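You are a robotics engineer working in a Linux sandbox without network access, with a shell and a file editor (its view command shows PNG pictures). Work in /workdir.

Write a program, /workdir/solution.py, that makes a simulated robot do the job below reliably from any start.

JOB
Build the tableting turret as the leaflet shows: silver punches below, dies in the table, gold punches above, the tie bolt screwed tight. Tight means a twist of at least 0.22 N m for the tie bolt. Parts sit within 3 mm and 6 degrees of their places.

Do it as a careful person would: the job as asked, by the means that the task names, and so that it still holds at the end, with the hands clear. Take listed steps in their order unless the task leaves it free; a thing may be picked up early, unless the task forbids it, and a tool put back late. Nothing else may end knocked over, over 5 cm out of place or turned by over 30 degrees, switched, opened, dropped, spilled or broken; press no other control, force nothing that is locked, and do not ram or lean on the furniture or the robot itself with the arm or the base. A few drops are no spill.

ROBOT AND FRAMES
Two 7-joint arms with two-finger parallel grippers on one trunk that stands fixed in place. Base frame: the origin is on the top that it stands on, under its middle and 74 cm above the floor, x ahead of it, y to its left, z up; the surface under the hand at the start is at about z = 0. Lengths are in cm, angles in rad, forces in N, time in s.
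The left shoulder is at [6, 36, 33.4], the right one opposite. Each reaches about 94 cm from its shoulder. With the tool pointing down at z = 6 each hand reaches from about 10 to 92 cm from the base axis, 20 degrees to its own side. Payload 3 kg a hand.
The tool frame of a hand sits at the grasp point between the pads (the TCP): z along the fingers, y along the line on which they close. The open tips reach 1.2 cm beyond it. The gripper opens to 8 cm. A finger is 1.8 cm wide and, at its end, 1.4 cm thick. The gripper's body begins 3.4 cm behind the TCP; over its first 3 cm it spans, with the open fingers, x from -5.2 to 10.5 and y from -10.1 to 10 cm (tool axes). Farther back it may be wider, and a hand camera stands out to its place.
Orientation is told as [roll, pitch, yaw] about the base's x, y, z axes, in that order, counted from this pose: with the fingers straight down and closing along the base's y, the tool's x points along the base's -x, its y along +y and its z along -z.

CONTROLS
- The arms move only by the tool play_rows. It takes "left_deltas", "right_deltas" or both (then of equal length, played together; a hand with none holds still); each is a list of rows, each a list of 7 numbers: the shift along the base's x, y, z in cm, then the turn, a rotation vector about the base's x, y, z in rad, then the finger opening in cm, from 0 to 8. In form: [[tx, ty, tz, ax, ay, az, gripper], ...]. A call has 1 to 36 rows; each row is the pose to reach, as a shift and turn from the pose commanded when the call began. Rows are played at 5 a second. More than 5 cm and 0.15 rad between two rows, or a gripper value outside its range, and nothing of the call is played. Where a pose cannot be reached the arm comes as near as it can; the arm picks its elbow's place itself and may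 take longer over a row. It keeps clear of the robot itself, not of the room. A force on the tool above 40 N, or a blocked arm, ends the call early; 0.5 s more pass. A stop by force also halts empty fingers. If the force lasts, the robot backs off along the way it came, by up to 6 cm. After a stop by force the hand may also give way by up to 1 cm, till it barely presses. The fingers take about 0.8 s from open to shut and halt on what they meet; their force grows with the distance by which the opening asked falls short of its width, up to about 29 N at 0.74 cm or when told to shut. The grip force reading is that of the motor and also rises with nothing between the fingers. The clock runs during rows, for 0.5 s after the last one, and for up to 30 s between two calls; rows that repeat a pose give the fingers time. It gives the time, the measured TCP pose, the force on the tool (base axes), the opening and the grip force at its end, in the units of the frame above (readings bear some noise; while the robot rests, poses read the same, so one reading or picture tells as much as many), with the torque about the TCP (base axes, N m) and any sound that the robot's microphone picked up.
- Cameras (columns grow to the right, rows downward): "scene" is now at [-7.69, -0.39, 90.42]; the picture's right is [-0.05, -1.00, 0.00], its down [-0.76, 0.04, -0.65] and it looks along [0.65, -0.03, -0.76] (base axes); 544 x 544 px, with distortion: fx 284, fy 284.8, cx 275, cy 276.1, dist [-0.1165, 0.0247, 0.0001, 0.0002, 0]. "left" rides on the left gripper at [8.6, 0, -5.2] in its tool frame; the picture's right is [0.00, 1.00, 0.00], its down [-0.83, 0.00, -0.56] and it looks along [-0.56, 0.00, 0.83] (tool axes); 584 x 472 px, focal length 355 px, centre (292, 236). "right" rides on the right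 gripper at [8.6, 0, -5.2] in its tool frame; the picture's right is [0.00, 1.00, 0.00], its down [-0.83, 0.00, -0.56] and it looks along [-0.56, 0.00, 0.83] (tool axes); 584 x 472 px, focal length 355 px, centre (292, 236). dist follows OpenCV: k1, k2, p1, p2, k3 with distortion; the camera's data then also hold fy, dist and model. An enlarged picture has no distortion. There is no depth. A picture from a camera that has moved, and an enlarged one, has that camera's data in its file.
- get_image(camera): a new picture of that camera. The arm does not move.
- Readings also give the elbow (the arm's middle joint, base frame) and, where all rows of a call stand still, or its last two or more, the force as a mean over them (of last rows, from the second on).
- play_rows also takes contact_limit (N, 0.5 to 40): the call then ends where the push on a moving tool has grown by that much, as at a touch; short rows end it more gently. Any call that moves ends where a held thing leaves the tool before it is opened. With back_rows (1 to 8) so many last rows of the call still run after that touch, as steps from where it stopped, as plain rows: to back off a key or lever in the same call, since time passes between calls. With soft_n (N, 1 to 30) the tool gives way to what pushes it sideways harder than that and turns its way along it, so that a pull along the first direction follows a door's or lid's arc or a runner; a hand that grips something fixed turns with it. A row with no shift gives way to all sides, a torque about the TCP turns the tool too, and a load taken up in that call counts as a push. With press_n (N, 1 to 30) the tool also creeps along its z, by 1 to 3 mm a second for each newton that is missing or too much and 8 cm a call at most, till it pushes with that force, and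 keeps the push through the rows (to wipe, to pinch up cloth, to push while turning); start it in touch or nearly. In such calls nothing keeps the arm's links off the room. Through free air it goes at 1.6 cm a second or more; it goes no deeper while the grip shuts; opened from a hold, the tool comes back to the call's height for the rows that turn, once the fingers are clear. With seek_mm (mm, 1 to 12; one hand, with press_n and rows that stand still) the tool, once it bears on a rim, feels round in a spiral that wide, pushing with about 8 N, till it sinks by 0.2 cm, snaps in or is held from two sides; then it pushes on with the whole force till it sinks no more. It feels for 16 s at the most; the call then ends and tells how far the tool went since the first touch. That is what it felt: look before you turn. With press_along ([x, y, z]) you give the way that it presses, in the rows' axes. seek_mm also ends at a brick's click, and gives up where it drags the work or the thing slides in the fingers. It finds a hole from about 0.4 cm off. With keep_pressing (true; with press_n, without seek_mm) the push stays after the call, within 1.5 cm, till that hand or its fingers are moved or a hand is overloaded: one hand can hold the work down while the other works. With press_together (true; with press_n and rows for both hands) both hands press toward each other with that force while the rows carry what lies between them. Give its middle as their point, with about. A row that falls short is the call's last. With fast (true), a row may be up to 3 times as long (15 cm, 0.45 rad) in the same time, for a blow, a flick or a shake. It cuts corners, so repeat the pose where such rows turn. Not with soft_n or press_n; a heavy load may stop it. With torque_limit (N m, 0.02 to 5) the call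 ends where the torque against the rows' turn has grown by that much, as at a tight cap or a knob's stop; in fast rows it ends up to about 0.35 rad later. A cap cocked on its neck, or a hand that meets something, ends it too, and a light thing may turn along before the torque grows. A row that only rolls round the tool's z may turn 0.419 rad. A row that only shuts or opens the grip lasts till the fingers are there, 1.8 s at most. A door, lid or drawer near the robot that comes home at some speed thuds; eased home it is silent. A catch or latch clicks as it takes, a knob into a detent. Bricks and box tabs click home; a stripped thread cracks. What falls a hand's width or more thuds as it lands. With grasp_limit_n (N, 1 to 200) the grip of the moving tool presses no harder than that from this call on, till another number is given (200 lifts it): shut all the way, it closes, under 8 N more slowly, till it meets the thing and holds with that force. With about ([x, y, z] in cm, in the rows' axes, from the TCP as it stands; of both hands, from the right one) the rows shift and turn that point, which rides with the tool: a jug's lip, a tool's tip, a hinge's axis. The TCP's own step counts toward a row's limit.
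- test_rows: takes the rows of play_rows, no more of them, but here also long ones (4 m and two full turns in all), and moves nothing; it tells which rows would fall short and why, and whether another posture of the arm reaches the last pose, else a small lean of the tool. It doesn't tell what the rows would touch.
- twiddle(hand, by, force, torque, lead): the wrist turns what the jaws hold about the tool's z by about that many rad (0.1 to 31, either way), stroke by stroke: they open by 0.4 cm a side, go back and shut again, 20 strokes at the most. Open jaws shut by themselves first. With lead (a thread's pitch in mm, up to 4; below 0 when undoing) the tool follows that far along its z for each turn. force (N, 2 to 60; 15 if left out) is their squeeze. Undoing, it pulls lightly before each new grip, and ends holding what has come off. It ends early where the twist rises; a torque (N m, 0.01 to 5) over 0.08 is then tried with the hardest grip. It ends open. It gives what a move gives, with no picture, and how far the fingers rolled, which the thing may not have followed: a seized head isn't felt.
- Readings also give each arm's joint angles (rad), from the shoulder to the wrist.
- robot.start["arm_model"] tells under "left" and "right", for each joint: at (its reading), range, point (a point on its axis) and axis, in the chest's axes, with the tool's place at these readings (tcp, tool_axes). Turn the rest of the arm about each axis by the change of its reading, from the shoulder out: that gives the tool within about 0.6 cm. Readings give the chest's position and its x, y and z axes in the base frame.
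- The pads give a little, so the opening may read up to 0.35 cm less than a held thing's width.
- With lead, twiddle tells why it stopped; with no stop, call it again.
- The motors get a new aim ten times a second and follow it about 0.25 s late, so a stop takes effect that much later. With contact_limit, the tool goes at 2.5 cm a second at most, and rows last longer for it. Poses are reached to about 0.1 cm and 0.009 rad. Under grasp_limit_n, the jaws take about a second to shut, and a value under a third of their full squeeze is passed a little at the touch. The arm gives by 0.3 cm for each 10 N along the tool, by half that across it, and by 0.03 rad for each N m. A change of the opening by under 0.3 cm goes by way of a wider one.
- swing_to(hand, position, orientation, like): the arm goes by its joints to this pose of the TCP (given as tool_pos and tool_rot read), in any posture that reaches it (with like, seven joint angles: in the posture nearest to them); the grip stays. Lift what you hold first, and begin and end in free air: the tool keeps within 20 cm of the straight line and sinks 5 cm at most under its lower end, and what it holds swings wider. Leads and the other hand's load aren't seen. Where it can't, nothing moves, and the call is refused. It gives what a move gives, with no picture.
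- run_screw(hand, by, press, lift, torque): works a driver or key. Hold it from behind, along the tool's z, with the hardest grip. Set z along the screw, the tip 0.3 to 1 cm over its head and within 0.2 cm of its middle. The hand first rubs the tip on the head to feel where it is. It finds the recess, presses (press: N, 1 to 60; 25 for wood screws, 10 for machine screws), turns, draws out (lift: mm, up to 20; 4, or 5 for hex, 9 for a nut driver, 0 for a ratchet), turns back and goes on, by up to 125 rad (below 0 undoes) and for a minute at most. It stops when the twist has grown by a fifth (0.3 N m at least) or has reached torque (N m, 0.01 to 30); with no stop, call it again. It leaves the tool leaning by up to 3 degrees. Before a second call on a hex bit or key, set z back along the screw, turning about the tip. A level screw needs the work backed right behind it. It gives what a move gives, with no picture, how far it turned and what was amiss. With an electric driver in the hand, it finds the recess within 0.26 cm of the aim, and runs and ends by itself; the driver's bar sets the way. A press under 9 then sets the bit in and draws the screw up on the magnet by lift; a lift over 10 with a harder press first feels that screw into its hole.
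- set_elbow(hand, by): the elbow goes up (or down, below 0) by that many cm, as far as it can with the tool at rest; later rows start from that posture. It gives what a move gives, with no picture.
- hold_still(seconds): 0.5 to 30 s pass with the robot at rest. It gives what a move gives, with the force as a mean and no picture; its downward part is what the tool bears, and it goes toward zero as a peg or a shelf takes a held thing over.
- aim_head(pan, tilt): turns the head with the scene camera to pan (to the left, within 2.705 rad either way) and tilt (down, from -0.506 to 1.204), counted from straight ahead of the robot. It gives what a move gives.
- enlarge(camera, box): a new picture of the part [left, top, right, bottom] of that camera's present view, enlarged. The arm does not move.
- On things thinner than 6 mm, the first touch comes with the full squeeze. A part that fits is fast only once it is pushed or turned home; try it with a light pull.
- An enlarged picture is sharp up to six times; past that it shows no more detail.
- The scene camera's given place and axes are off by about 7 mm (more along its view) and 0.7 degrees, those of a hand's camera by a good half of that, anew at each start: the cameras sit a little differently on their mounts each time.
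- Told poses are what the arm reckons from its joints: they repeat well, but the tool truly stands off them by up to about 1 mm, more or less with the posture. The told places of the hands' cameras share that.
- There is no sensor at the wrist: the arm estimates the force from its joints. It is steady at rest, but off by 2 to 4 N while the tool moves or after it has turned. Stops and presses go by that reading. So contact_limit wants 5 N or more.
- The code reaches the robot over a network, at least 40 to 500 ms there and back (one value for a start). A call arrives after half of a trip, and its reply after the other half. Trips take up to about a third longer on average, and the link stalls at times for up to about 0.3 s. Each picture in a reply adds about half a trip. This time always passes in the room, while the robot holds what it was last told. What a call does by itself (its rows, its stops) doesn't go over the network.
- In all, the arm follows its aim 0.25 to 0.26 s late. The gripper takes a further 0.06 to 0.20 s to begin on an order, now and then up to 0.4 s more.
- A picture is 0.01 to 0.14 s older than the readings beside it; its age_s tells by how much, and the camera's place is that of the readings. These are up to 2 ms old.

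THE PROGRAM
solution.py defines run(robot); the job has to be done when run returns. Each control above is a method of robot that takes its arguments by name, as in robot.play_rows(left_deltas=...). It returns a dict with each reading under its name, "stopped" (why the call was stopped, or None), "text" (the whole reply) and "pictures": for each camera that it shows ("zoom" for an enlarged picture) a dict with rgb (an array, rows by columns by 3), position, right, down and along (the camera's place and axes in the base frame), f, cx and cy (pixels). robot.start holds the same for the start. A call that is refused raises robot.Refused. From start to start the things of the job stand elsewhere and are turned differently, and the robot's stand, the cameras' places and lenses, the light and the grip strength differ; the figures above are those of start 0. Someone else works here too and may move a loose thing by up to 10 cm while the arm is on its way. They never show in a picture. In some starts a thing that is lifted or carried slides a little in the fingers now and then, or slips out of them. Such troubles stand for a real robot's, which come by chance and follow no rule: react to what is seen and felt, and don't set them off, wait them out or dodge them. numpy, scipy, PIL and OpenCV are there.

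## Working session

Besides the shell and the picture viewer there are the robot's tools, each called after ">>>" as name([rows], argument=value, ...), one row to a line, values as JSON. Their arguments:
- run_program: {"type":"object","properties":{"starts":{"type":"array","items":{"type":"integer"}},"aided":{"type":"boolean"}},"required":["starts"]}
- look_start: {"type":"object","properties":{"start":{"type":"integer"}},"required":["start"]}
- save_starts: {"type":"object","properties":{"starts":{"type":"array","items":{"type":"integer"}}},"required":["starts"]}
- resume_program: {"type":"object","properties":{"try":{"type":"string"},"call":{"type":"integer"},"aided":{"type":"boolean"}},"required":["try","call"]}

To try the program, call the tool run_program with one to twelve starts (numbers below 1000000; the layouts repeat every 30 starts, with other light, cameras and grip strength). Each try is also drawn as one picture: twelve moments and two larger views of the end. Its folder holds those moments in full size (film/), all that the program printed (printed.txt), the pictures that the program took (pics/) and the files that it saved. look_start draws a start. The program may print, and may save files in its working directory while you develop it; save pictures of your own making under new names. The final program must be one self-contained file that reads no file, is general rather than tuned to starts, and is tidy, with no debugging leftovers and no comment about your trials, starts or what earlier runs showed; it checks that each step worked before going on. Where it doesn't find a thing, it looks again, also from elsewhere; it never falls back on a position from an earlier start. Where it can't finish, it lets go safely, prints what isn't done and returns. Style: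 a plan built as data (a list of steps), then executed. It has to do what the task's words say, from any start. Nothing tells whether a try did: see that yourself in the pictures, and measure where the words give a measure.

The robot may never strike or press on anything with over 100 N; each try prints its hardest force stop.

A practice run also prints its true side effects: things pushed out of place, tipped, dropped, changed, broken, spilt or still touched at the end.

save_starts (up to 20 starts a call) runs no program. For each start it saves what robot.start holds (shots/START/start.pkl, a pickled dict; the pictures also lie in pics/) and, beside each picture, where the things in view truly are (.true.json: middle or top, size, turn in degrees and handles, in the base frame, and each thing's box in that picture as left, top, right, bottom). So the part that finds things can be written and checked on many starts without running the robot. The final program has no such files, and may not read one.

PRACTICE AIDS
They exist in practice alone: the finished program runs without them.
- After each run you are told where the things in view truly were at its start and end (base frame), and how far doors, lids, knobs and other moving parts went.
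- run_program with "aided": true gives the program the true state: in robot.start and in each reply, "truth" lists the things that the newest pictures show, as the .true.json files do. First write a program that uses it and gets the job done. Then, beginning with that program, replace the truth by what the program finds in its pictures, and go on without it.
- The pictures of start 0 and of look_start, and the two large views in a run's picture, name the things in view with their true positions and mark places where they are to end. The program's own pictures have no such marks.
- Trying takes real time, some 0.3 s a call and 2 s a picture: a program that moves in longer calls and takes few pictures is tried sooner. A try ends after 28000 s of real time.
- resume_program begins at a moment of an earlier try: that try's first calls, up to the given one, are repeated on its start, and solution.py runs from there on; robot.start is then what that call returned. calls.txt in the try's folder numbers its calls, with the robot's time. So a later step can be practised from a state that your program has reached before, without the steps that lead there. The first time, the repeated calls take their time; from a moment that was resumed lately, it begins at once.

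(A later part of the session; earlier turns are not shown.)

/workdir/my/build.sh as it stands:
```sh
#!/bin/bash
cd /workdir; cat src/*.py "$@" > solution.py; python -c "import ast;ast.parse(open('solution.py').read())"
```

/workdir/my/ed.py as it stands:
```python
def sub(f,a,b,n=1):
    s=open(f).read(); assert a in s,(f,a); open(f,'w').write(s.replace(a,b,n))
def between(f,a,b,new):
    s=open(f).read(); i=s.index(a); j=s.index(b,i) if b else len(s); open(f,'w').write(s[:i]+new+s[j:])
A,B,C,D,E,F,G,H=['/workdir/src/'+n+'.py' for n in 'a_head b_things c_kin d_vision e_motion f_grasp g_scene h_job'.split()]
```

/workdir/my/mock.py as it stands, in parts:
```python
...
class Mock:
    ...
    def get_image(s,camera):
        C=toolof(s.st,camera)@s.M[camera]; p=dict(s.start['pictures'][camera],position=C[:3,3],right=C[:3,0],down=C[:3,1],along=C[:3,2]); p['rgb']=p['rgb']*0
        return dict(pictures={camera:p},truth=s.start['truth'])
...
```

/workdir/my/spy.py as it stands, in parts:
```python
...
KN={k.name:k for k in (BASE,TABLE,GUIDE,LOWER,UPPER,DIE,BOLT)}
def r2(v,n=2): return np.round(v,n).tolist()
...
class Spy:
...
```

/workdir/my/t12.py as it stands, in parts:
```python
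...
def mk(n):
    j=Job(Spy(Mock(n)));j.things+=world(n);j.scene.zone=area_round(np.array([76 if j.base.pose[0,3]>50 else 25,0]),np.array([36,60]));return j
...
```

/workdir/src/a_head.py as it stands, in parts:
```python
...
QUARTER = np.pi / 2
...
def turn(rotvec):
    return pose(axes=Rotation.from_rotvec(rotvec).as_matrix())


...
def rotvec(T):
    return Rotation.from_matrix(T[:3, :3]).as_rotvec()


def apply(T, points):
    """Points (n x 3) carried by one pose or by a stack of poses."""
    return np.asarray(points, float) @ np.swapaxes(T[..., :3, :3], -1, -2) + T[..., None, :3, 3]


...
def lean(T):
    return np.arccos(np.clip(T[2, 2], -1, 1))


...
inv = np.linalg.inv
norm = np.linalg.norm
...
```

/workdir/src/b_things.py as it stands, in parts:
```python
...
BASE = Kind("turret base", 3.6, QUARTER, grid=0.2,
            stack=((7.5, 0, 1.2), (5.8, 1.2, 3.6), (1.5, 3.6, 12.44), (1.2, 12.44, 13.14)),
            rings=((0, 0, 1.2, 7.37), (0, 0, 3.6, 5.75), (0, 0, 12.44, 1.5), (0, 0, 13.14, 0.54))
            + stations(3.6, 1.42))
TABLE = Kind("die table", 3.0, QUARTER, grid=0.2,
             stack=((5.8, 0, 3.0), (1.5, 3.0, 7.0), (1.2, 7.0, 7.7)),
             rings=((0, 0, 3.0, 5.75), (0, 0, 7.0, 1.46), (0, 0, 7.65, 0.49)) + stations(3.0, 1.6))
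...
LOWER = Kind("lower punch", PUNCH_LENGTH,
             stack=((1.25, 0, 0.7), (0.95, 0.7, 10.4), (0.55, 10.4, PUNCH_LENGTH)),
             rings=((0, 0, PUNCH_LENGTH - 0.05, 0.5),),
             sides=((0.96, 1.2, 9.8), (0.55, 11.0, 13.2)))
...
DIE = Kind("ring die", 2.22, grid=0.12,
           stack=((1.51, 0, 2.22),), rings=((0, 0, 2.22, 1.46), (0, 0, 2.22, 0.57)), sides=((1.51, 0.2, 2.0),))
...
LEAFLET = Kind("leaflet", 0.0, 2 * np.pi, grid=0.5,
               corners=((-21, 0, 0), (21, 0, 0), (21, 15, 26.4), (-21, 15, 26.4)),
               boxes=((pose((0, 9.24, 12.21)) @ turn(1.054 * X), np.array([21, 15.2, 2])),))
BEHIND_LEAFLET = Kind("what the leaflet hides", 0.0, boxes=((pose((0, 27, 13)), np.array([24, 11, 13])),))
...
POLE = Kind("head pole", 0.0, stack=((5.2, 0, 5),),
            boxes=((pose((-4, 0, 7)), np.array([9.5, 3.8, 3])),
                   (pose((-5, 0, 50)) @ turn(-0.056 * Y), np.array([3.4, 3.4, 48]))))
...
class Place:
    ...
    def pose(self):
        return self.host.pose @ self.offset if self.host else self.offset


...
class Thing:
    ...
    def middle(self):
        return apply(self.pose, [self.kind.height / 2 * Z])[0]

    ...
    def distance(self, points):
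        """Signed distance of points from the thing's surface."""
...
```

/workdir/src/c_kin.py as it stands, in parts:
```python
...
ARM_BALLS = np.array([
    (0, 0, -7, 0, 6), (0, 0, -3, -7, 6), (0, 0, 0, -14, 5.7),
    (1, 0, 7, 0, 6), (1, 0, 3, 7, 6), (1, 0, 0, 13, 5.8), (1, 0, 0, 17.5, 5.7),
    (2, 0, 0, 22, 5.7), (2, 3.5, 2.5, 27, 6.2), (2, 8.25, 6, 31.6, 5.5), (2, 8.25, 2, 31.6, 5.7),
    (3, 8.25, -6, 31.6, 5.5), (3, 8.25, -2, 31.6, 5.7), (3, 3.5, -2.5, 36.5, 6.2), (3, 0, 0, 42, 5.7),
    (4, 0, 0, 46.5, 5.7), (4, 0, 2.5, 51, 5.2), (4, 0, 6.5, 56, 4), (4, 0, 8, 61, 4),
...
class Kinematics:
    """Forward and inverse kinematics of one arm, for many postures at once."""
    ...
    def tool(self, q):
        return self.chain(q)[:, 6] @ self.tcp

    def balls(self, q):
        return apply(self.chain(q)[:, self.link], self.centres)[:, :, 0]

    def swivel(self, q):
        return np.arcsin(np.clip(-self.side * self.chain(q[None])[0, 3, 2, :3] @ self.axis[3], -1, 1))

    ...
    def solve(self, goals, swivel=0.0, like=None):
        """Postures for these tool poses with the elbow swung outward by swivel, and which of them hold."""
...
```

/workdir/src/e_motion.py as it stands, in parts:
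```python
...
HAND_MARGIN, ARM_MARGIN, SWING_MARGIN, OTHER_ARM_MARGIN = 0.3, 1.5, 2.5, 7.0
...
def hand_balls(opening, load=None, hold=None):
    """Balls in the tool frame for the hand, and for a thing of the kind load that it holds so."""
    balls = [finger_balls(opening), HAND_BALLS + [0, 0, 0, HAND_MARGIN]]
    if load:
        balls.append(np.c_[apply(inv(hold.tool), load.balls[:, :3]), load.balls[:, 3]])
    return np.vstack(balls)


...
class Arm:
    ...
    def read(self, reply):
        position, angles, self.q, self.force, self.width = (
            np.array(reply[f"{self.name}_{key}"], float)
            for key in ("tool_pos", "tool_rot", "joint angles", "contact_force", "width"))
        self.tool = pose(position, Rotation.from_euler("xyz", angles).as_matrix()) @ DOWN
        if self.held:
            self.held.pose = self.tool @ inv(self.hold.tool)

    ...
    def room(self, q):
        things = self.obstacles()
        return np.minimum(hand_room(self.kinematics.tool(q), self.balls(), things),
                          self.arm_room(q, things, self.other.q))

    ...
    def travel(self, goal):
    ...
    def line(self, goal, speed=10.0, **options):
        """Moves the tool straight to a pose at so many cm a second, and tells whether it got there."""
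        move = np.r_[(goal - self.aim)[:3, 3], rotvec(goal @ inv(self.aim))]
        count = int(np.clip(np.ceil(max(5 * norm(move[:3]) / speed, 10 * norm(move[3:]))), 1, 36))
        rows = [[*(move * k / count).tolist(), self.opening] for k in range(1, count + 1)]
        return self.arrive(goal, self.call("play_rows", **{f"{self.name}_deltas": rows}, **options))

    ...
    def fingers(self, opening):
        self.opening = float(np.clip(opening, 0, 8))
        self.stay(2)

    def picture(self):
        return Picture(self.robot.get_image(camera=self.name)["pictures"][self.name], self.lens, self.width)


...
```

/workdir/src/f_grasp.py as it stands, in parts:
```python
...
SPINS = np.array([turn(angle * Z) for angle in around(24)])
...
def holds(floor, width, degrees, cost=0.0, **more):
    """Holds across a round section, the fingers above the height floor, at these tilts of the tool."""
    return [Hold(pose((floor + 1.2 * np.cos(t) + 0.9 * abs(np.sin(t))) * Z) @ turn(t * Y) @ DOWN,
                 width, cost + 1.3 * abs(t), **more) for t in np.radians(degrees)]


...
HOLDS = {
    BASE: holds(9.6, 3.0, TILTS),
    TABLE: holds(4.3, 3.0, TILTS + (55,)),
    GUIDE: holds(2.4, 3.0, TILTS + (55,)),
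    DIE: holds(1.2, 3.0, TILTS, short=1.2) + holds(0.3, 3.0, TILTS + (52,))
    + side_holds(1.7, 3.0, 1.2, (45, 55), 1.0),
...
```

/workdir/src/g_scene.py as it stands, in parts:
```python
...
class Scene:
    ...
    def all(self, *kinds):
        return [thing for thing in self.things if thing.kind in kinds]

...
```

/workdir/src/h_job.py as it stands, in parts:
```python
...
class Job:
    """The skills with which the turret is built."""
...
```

View /workdir/my/m.png

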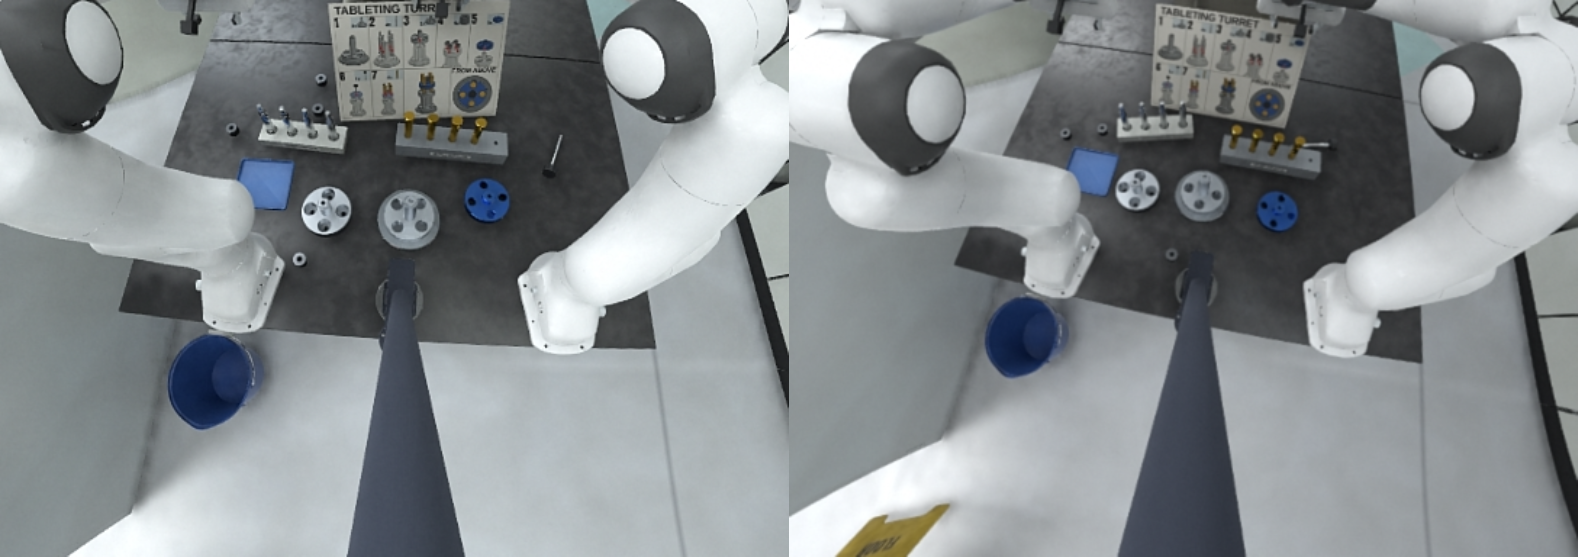

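```bash
cd /workdir; export OMP_NUM_THREADS=1 OPENBLAS_NUM_THREADS=1; cat > my/t13.py <<'EOF'
exec(open('/workdir/my/t12.py').read())
for n,k,p in((4,TABLE,(90,-5)),(11,DIE,(88,-6)),(18,DIE,(88,-8)),(27,TABLE,(90,-12))):
    j=mk(n);t=min(j.scene.all(k),key=lambda t:norm(t.middle[:2]-p));a=j.arms[1];K=a.kinematics
    H=[h for h in HOLDS[k]]
    tools=np.array([t.pose@S@h.tool for h in H for S in SPINS]);print(n)
    for sw in (0,.3,.6,.9,1.2,1.5,-.5,-1):
        q,ok=K.solve(tools,sw);idx=np.flatnonzero(ok);q=q[ok]
        if not len(q): continue
        c=K.balls(q);r=ARM_BALLS[:,4];hb=hand_balls(4.4);hc=apply(K.tool(q),hb[:,:3])
        d={kk.name[:7]:np.min([np.minimum((o.distance(c)-r).min(1),(o.distance(hc)-hb[:,3]).min(1)) for o in j.scene.all(kk)],0) for kk in(LEAFLET,BEHIND_LEAFLET,LOWER,BASE)}
        i=d['leaflet'].argmax();print('  sw',sw,len(q),'tilt',round(180-np.degrees(lean(H[idx[i]//24].tool))),{x:r2(v[i],1) for x,v in d.items()},'elbow',r2(c[i,[10,12]].mean(0),0),'wrist',r2(c[i,21],0),r2(q[i],1))
EOF
python my/t13.py
```

```text
4
  sw 0 4 tilt 45 {'leaflet': -2.0, 'what th': -1.7, 'lower p': 3.0, 'turret ': 1.2} elbow [37.0, -25.0, 30.0] wrist [69.0, -10.0, 14.0] [0.3, 1.4, 0.0, 0.7, -0.4, 0.2, -2.7]
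  sw 0.3 6 tilt 45 {'leaflet': -0.7, 'what th': -1.2, 'lower p': 4.4, 'turret ': 1.4} elbow [37.0, -27.0, 29.0] wrist [69.0, -10.0, 15.0] [0.2, 1.4, 0.3, 0.8, -0.2, 0.2, -3.3]
  sw 0.6 6 tilt 55 {'leaflet': 0.0, 'what th': -0.9, 'lower p': 4.6, 'turret ': 0.5} elbow [37.0, -28.0, 29.0] wrist [71.0, -10.0, 18.0] [0.1, 1.5, 0.6, 0.8, 0.3, 0.2, 2.0]
  sw 0.9 4 tilt 45 {'leaflet': 0.8, 'what th': -1.1, 'lower p': -0.6, 'turret ': 1.4} elbow [37.0, -29.0, 26.0] wrist [70.0, -13.0, 14.0] [0.0, 1.6, 0.9, 0.6, -1.2, 0.4, -3.0]
  sw -0.5 5 tilt 55 {'leaflet': -4.4, 'what th': -5.2, 'lower p': 0.8, 'turret ': -2.4} elbow [36.0, -23.0, 29.0] wrist [69.0, -11.0, 12.0] [0.5, 1.5, -0.5, 0.7, -0.5, 0.2, -1.9]
  sw -1 3 tilt 55 {'leaflet': -5.5, 'what th': -7.7, 'lower p': 5.6, 'turret ': 0.5} elbow [35.0, -22.0, 27.0] wrist [72.0, -9.0, 19.0] [0.7, 1.6, -1.0, 0.7, 2.2, 0.6, 1.8]
11
  sw 0 27 tilt 45 {'leaflet': -1.2, 'what th': -0.4, 'lower p': -0.0, 'turret ': -0.0} elbow [37.0, -26.0, 31.0] wrist [68.0, -12.0, 11.0] [0.3, 1.4, 0.0, 0.9, -0.4, 0.1, -2.7]
  sw 0.3 27 tilt 45 {'leaflet': 0.2, 'what th': 0.7, 'lower p': 3.5, 'turret ': -0.0} elbow [37.0, -28.0, 30.0] wrist [68.0, -11.0, 12.0] [0.2, 1.4, 0.3, 0.9, -0.1, 0.1, -3.4]
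  sw 0.6 29 tilt 45 {'leaflet': 1.0, 'what th': 0.5, 'lower p': 0.6, 'turret ': -0.0} elbow [38.0, -31.0, 28.0] wrist [68.0, -14.0, 11.0] [0.0, 1.5, 0.6, 0.8, -0.8, 0.2, -3.0]
  sw 0.9 20 tilt 45 {'leaflet': 2.1, 'what th': 0.8, 'lower p': -0.6, 'turret ': -0.0} elbow [38.0, -32.0, 26.0] wrist [69.0, -15.0, 11.0] [-0.1, 1.6, 0.9, 0.8, -1.3, 0.3, -2.9]
  sw -0.5 23 tilt 45 {'leaflet': -4.1, 'what th': -4.6, 'lower p': 1.8, 'turret ': -0.7} elbow [35.0, -21.0, 30.0] wrist [67.0, -8.0, 11.0] [0.6, 1.5, -0.5, 0.9, 0.1, 0.2, -2.5]
  sw -1 11 tilt 55 {'leaflet': -6.1, 'what th': -7.0, 'lower p': 4.4, 'turret ': 1.1} elbow [34.0, -20.0, 27.0] wrist [71.0, -11.0, 17.0] [0.7, 1.6, -1.0, 0.8, 2.3, 0.7, 1.6]
18
  sw 0 24 tilt 45 {'leaflet': -1.3, 'what th': -0.5, 'lower p': 0.2, 'turret ': 0.3} elbow [37.0, -27.0, 30.0] wrist [68.0, -14.0, 11.0] [0.3, 1.4, -0.0, 0.9, -0.5, 0.1, -2.6]
  sw 0.3 26 tilt 45 {'leaflet': 0.3, 'what th': 0.6, 'lower p': 1.8, 'turret ': -0.0} elbow [38.0, -28.0, 30.0] wrist [68.0, -12.0, 12.0] [0.2, 1.4, 0.3, 0.9, -0.2, 0.1, -3.4]
  sw 0.6 27 tilt 45 {'leaflet': 1.0, 'what th': 0.5, 'lower p': -2.1, 'turret ': -0.0} elbow [38.0, -31.0, 28.0] wrist [69.0, -15.0, 11.0] [0.0, 1.5, 0.6, 0.8, -0.9, 0.2, -3.0]
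  sw 0.9 19 tilt 45 {'leaflet': 2.3, 'what th': 0.9, 'lower p': -2.8, 'turret ': -0.0} elbow [38.0, -32.0, 26.0] wrist [69.0, -16.0, 11.0] [-0.1, 1.6, 0.9, 0.8, -1.3, 0.3, -2.9]
  sw -0.5 24 tilt 45 {'leaflet': -4.4, 'what th': -4.7, 'lower p': 2.4, 'turret ': 1.1} elbow [35.0, -22.0, 30.0] wrist [68.0, -10.0, 11.0] [0.6, 1.5, -0.5, 0.9, 0.1, 0.2, -2.5]
  sw -1 10 tilt 45 {'leaflet': -6.2, 'what th': -6.1, 'lower p': 4.3, 'turret ': -0.0} elbow [35.0, -21.0, 28.0] wrist [72.0, -10.0, 18.0] [0.7, 1.6, -1.0, 0.7, 2.0, 0.7, 1.9]
27
```

```bash
cd /workdir; export OMP_NUM_THREADS=1 OPENBLAS_NUM_THREADS=1; cat > my/t14.py <<'EOF'
exec(open('/workdir/my/t12.py').read())
for run in('019_start13','019_start2'):
    D=pickle.load(open(f'runs/{run}/log.pkl','rb'));st=D['start'];K={h:Kinematics(st['arm_model'][h],st['chest position']) for h in('left','right')};o=[];e=[]
    for k,a,r in D['log']:
        if k=='get_image' or isinstance(r,str): continue
        h=a.get('hand') or ('left' if 'left_deltas' in a else 'right');s=[K[h].swivel(np.array(x[h+'_joint angles'])) for x in(st,r)]
        if k=='play_rows' and abs(s[1]-s[0])>.025: o.append(r2(s))
        if k=='swing_to': e.append(abs(np.array(a['like'])-r[h+'_joint angles']).max())
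        st=r
    print(o[:40],np.sort(e)[-4:])
j=mk(14);t=min(j.scene.all(DIE),key=lambda t:t.middle[0]);a=j.arms[1];K=a.kinematics
for deg in(15,30,45,52):
  h=holds(.8,3,(deg,))[0];tools=t.pose@SPINS@h.tool
  for sw in(0,-.35,.35):
    q,ok=K.solve(tools,sw);c=K.balls(q);r=ARM_BALLS[:,4];hb=hand_balls(4.4);hc=apply(K.tool(q),hb[:,:3]);P=j.scene.all(POLE)[0]
    pole=np.minimum((P.distance(c)-r).min(1),(P.distance(hc)-hb[:,3]).min(1));ped=(norm(hc[...,:2]-[6,36],axis=-1)-hb[:,3]);hi=np.where(hc[...,2]>4,ped,99).min(1)
    print(deg,sw,[(i,r2(pole[i],1),r2(ped[i].min(),1),r2(hi[i],1)) for i in range(24) if ok[i] and ped[i].min()>7])
EOF
python my/t14.py
```

```text
[[0.02, -0.01], [0.05, -0.01], [0.04, 0.07], [0.07, 0.04], [0.36, 0.39], [0.39, 0.42], [0.42, 0.39], [0.71, 0.68]] [0.16970568 0.20347498 0.26561138 0.34618755]
[[-0.02, -0.06], [0.03, 0.06], [0.03, -0.01]] [0.09335221 0.09644448 0.09648365 0.09924183]
15 0 []
15 -0.35 []
15 0.35 []
30 0 [(10, 2.1, 7.1, 7.1), (16, 1.9, 7.2, 7.2)]
30 -0.35 [(16, -4.8, 7.2, 7.2)]
30 0.35 [(10, 3.8, 7.1, 7.1), (16, 6.7, 7.2, 7.2)]
45 0 [(9, -1.0, 7.8, 7.8), (10, 1.0, 8.5, 8.5), (11, -1.1, 8.1, 8.1), (14, 1.9, 8.1, 8.1), (15, 2.1, 8.2, 8.2), (16, 2.4, 8.5, 8.5), (17, 2.7, 7.5, 7.5)]
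45 -0.35 [(9, -8.4, 7.8, 7.8), (10, -7.2, 8.5, 8.5), (13, -8.7, 8.5, 8.5), (14, -6.6, 8.1, 8.1), (15, -4.2, 8.2, 8.2), (16, -1.8, 8.5, 8.5), (17, -0.5, 7.5, 7.5)]
45 0.35 [(9, -0.8, 7.8, 7.8), (10, 1.1, 8.5, 8.5), (11, -1.1, 8.1, 8.1), (12, 0.7, 8.2, 8.2), (15, 6.2, 8.2, 8.2), (16, 6.5, 8.5, 8.5), (17, 7.7, 7.5, 7.5)]
52 0 [(9, -2.8, 8.3, 8.3), (10, -0.7, 9.3, 9.3), (11, -3.0, 9.2, 9.2), (14, 2.2, 9.4, 9.4), (15, 2.4, 9.2, 9.2), (16, 2.9, 9.3, 9.3), (17, 3.3, 8.0, 8.0)]
52 -0.35 [(9, -8.0, 8.3, 8.3), (10, -8.5, 9.3, 9.3), (13, -7.9, 9.7, 9.7), (14, -5.6, 9.4, 9.4), (15, -2.9, 9.2, 9.2), (16, -0.3, 9.3, 9.3), (17, -1.3, 8.0, 8.0)]
52 0.35 [(9, -2.1, 8.3, 8.3), (10, -0.4, 9.3, 9.3), (11, -3.0, 9.2, 9.2), (15, 5.6, 9.2, 9.2), (16, 6.2, 9.3, 9.3), (17, 7.7, 8.0, 8.0)]
```

```bash
cd /workdir; cat > my/e6.py <<'EOF'


def run(robot):
    R=Spy(robot); job=Job(R); L,a=job.arms
    for t in R.start['truth']:
        if t['name'] in KN and t['tilt']<10: job.things.append(Thing(KN[t['name']],pose(np.array(t['centre'])-KN[t['name']].height/2*Z)))
    job.things.append(Thing(LEAFLET,pose((50,0,0))@turn(-QUARTER*Z)))
    t=min(job.scene.all(DIE),key=lambda t:t.middle[0])
    for x in job.arms: x.line(pose(10*Z)@x.aim)
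    def test(G,label):
        m=np.r_[(G-a.aim)[:3,3],rotvec(G@inv(a.aim))]
        r=robot.test_rows(right_deltas=[[*(m*k/10).tolist(),4.4] for k in range(1,11)]); print(label,r['text'][:330].replace('\n',' | '))
    h=holds(.8,3,(45,))[0];G=t.pose@SPINS[15]@h.tool
    q,ok=a.kinematics.solve([G@pose(-10*Z)],.35);print(ok,a.room(q))
    global OTHER_ARM_MARGIN; OTHER_ARM_MARGIN=2
    a.opening=4.4;a.travel(q[0]);a.picture()
    for dy in(-2,0,1,2,4): test(pose(dy*Y)@G,dy)
    print(a.line(G,3,contact_limit=8),a.tool[:3,3]-G[:3,3],a.force);a.picture();a.fingers(0);print(a.width);R.get_image(camera='scene')
    print(a.line(pose(3*Z)@G,3,contact_limit=8),a.tool[:3,3]-G[:3,3],a.force)
    print(a.line(pose(3*Z+4*Y)@G,1,contact_limit=6),a.tool[:3,3]-G[:3,3],a.force);a.picture()
    print(R.st['text'][-400:])
EOF
my/build.sh my/spy.py my/e6.py
```

```text
(no output)
```

>>> run_program(starts=[14], aided=true)

```text
start 14: the program crashed; ended at 8 s after 5 calls; force stops 0; side effects: none; picture: runs/020_start14/film.png
truly, at the start (base frame, cm): turret base middle [19.0, -1.0, 6.6], turned 140.0 degrees; die table middle [19.1, 18.3, 3.9], turned -89.0 degrees; punch guide middle [24.6, -19.6, 2.2], turned 102.0 degrees; lower punch middle [39.6, 35.6, 7.5], turned -93.0 degrees; ring die middle [7.4, 23.0, 1.1], turned 82.0 degrees; upper punch middle [39.1, 0.3, 7.5], turned -92.0 degrees; lower punch middle [39.3, 30.1, 7.5], turned -93.0 degrees; ring die middle [47.5, 24.9, 1.1], turned -108.0 degrees; upper punch middle [38.9, -5.1, 7.5], turned -92.0 degrees; lower punch middle [39.0, 24.6, 7.5], turned -93.0 degrees; ring die middle [40.1, 47.1, 1.1], turned 91.0 degrees; upper punch middle [38.7, -10.6, 7.5], turned -92.0 degrees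; lower punch middle [38.6, 19.1, 7.5], turned -93.0 degrees; ring die middle [57.5, 25.6, 1.1], turned 134.0 degrees; upper punch middle [38.6, -16.1, 7.5], turned -92.0 degrees; tie bolt middle [38.6, -38.3, 1.2], turned -114.0 degrees
truly, at the end (base frame, cm): turret base middle [19.0, -1.0, 6.6], turned 140.0 degrees; die table middle [19.1, 18.3, 3.9], turned -89.0 degrees; punch guide middle [24.6, -19.6, 2.2], turned 102.0 degrees; lower punch middle [39.6, 35.6, 7.5], turned -93.0 degrees; ring die middle [7.4, 23.0, 1.1], turned 82.0 degrees; upper punch middle [39.1, 0.3, 7.5], turned -92.0 degrees; lower punch middle [39.3, 30.1, 7.5], turned -93.0 degrees; ring die middle [47.5, 24.9, 1.1], turned -108.0 degrees; upper punch middle [38.9, -5.1, 7.5], turned -92.0 degrees; lower punch middle [39.0, 24.6, 7.5], turned -93.0 degrees; ring die middle [40.1, 47.1, 1.1], turned 91.0 degrees; upper punch middle [38.7, -10.6, 7.5], turned -92.0 degrees; lower punch middle [38.6, 19.1, 7.5], turned -93.0 degrees; ring die middle [57.5, 25.6, 1.1], turned 134.0 degrees; upper punch middle [38.6, -16.1, 7.5], turned -92.0 degrees; tie bolt middle [38.6, -38.3, 1.2], turned -114.0 degrees
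[ True] [-5.95478382]
Traceback (most recent call last):
  File "solution.py", line 1623, in run
    a.opening=4.4;a.travel(q[0]);a.picture()
                  ~~~~~~~~^^^^^^
  File "solution.py", line 867, in travel
    self.swing(posture)
    ~~~~~~~~~~^^^^^^^^^
  File "solution.py", line 851, in swing
    return self.swing(goal)
           ~~~~~~~~~~^^^^^^
  File "solution.py", line 852, in swing
    reply = self.call("swing_to", hand=self.name, position=way[-1, :3, 3].tolist(),
  File "solution.py", line 724, in call
    raise Trouble(f"the {self.name} arm refused: {refusal}") from None
<run_path>.Trouble: the right arm refused: it found no way there; nothing moved
```

```bash
cd /workdir; python - <<'EOF'
exec(open('my/ed.py').read())
between('my/e6.py',"    q,ok=a.kinematics.solve([G@","    for dy in(-2","""    global OTHER_ARM_MARGIN; OTHER_ARM_MARGIN=2
    K=a.kinematics;a.opening=4.4;a.fingers(4.4);P=job.scene.all(POLE)[0]
    def gap(q):
        c=K.balls(q[None])[0];r=ARM_BALLS[:,4];hb=hand_balls(4.4);c=np.r_[c,apply(K.tool(q[None])[0],hb[:,:3])];r=np.r_[r,hb[:,3]]
        o=L.kinematics.balls(L.q[None])[0]
        return 'pole',r2((P.distance(c)-r).min(),1),'axis',r2((norm(c[:,:2]-[6,36],axis=1)-r).min(),1),'other',r2((norm(c[:,None]-o,axis=-1)-r[:,None]-ARM_BALLS[:,4]).min(),1)
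    for d in((16,-10,22),(10,-10,16),(6,-8,12),(4,-7,10),(3,-5,8),(3.5,-3.5,5),(2,-2,3)):
        q,ok=K.solve([pose(d)@G],.35)
        try: (a.travel if d[0]==16 else a.swing)(q[0]);print(d,ok,gap(q[0]),'ok',gap(a.q))
        except Trouble as e: print(d,ok,gap(q[0]),e)
    a.picture()
""")
EOF
sed -i 's/a.force)/a.force,gap(a.q))/' my/e6.py; my/build.sh my/spy.py my/e6.py
```

```text
(no output)
```

>>> run_program(starts=[14], aided=true)

```text
start 14: the program ran to its end; ended at 23 s after 25 calls; force stops 0; side effects: none; picture: runs/021_start14/film.png
truly, at the start (base frame, cm): turret base middle [19.0, -1.0, 6.6], turned 140.0 degrees; die table middle [19.1, 18.3, 3.9], turned -89.0 degrees; punch guide middle [24.6, -19.6, 2.2], turned 102.0 degrees; lower punch middle [39.6, 35.6, 7.5], turned -93.0 degrees; ring die middle [7.4, 23.0, 1.1], turned 82.0 degrees; upper punch middle [39.1, 0.3, 7.5], turned -92.0 degrees; lower punch middle [39.3, 30.1, 7.5], turned -93.0 degrees; ring die middle [47.5, 24.9, 1.1], turned -108.0 degrees; upper punch middle [38.9, -5.1, 7.5], turned -92.0 degrees; lower punch middle [39.0, 24.6, 7.5], turned -93.0 degrees; ring die middle [40.1, 47.1, 1.1], turned 91.0 degrees; upper punch middle [38.7, -10.6, 7.5], turned -92.0 degrees; lower punch middle [38.6, 19.1, 7.5], turned -93.0 degrees; ring die middle [57.5, 25.6, 1.1], turned 134.0 degrees; upper punch middle [38.6, -16.1, 7.5], turned -92.0 degrees; tie bolt middle [38.6, -38.3, 1.2], turned -114.0 degrees
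truly, at the end (base frame, cm): turret base middle [19.0, -1.0, 6.6], turned 140.0 degrees; die table middle [19.1, 18.3, 3.9], turned -89.0 degrees; punch guide middle [24.6, -19.6, 2.2], turned 102.0 degrees; lower punch middle [39.6, 35.6, 7.5], turned -93.0 degrees; ring die middle [7.4, 23.0, 1.1], turned 82.0 degrees; lower punch middle [39.3, 30.1, 7.5], turned -93.0 degrees; ring die middle [47.5, 24.9, 1.1], turned -108.0 degrees; lower punch middle [39.0, 24.6, 7.5], turned -93.0 degrees; ring die middle [40.1, 47.1, 1.1], turned 91.0 degrees; lower punch middle [38.6, 19.1, 7.5], turned -93.0 degrees; ring die middle [57.5, 25.6, 1.1], turned 134.0 degrees; die tray middle [25.5, 35.5, 0.6], turned -90.0 degrees; white punch block middle [39.1, 27.3, 1.5], turned -93.0 degrees; grey punch block middle [38.7, -10.6, 2.7], turned -92.0 degrees
'pole', 7.5, 'axis', 19.0, 'other', 6.9)
(10, -10, 16) [ True] ('pole', 1.1, 'axis', 17.0, 'other', 8.3) ok ('pole', 1.0, 'axis', 17.1, 'other', 8.4)
(6, -8, 12) [ True] ('pole', -3.1, 'axis', 14.8, 'other', 7.2) ok ('pole', -3.2, 'axis', 14.7, 'other', 7.2)
(4, -7, 10) [ True] ('pole', -4.5, 'axis', 14.0, 'other', 6.9) the right arm refused: it found no way there; nothing moved
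(3, -5, 8) [ True] ('pole', -2.5, 'axis', 12.2, 'other', 6.7) the right arm refused: it found no way there; nothing moved
(3.5, -3.5, 5) [ True] ('pole', -0.9, 'axis', 10.7, 'other', 7.4) ok ('pole', -1.0, 'axis', 10.7, 'other', 7.5)
(2, -2, 3) [ True] ('pole', 0.6, 'axis', 9.8, 'other', 5.9) the right arm refused: it found no way there; nothing moved
-2 right hand would fall short: row 8, 9, 10 (row 8: the arm would meet the robot's body; short by 0.5 cm and 0.0 rad; no clear posture reaches the last pose from here; it does with the tool turned by [0.192, -0.192, 0.0] rad about the base axes)
0 right hand would fall short: row 4, 5, 6, 7, 8, 9, 10 (row 4: the arm would meet the robot's body; short by 0.4 cm and 0.0 rad; no clear posture reaches the last pose from here; it does with the tool turned by [0.262, 0.262, 0.367] rad about the base axes)
1 right hand would fall short: row 4, 5, 6, 7, 8, 9, 10 (row 4: the arm would meet the robot's body; short by 0.9 cm and 0.0 rad; no clear posture reaches the last pose from here)
2 right hand would fall short: row 3, 4, 5, 6, 7, 8, 9, 10 (row 3: the arm would meet the robot's body; short by 0.5 cm and 0.0 rad; no clear posture reaches the last pose from here)
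4 right hand would fall short: row 3, 4, 5, 6, 7, 8, 9, 10 (row 3: the arm would meet the robot's body; short by 1.1 cm and 0.0 rad; no clear posture reaches the last pose from here)
False [ 2.28       -2.31        3.25507576] [ 0.8 -0.3 -0.5] ('pole', 0.2, 'axis', 10.0, 'other', 6.2)
0.0
False [ 2.28       -2.27        3.25507576] [ 0.  -0.1  0. ] ('pole', 0.2, 'axis', 9.9, 'other', 6.2)
False [ 2.28       -2.27        3.25507576] [-0.2  0.2  0.1] ('pole', 0.2, 'axis', 9.9, 'other', 6.2)
86, 2.224, -2.012, 0.86, -0.747]
right_elbow: [16.99, -13.8, 54.69]
right hand out of reach, approached as far as the arm can: row 2 (row 2: the arm would meet the robot's body; short by 0.4 cm and 0.0 rad)
right joints allow a turn about the tool's z of: [0.0, -0.349]
chest position: [-0.02, 0.0, 33.39]
chest axes: [[1.0, 0.0, 0.0], [0.0, 1.0, 0.0], [0.0, 0.0, 1.0]]
head pan, tilt: [0.063, 1.127]
```

```bash
cd /workdir; python - <<'EOF'
import cv2,numpy as np
ims=[cv2.putText(cv2.resize(cv2.imread(f'/workdir/shots/{n}/pics/000_scene.png')[200:544,110:440],None,fx=1.15,fy=1.15),str(n),(5,25),0,.9,(0,0,255),2) for n in(4,11,18,27,2,21,20,29)]
cv2.imwrite('/workdir/my/m.png',np.vstack([np.hstack(ims[:4]),np.hstack(ims[4:])]))
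EOF
```

```text
(no output)
```

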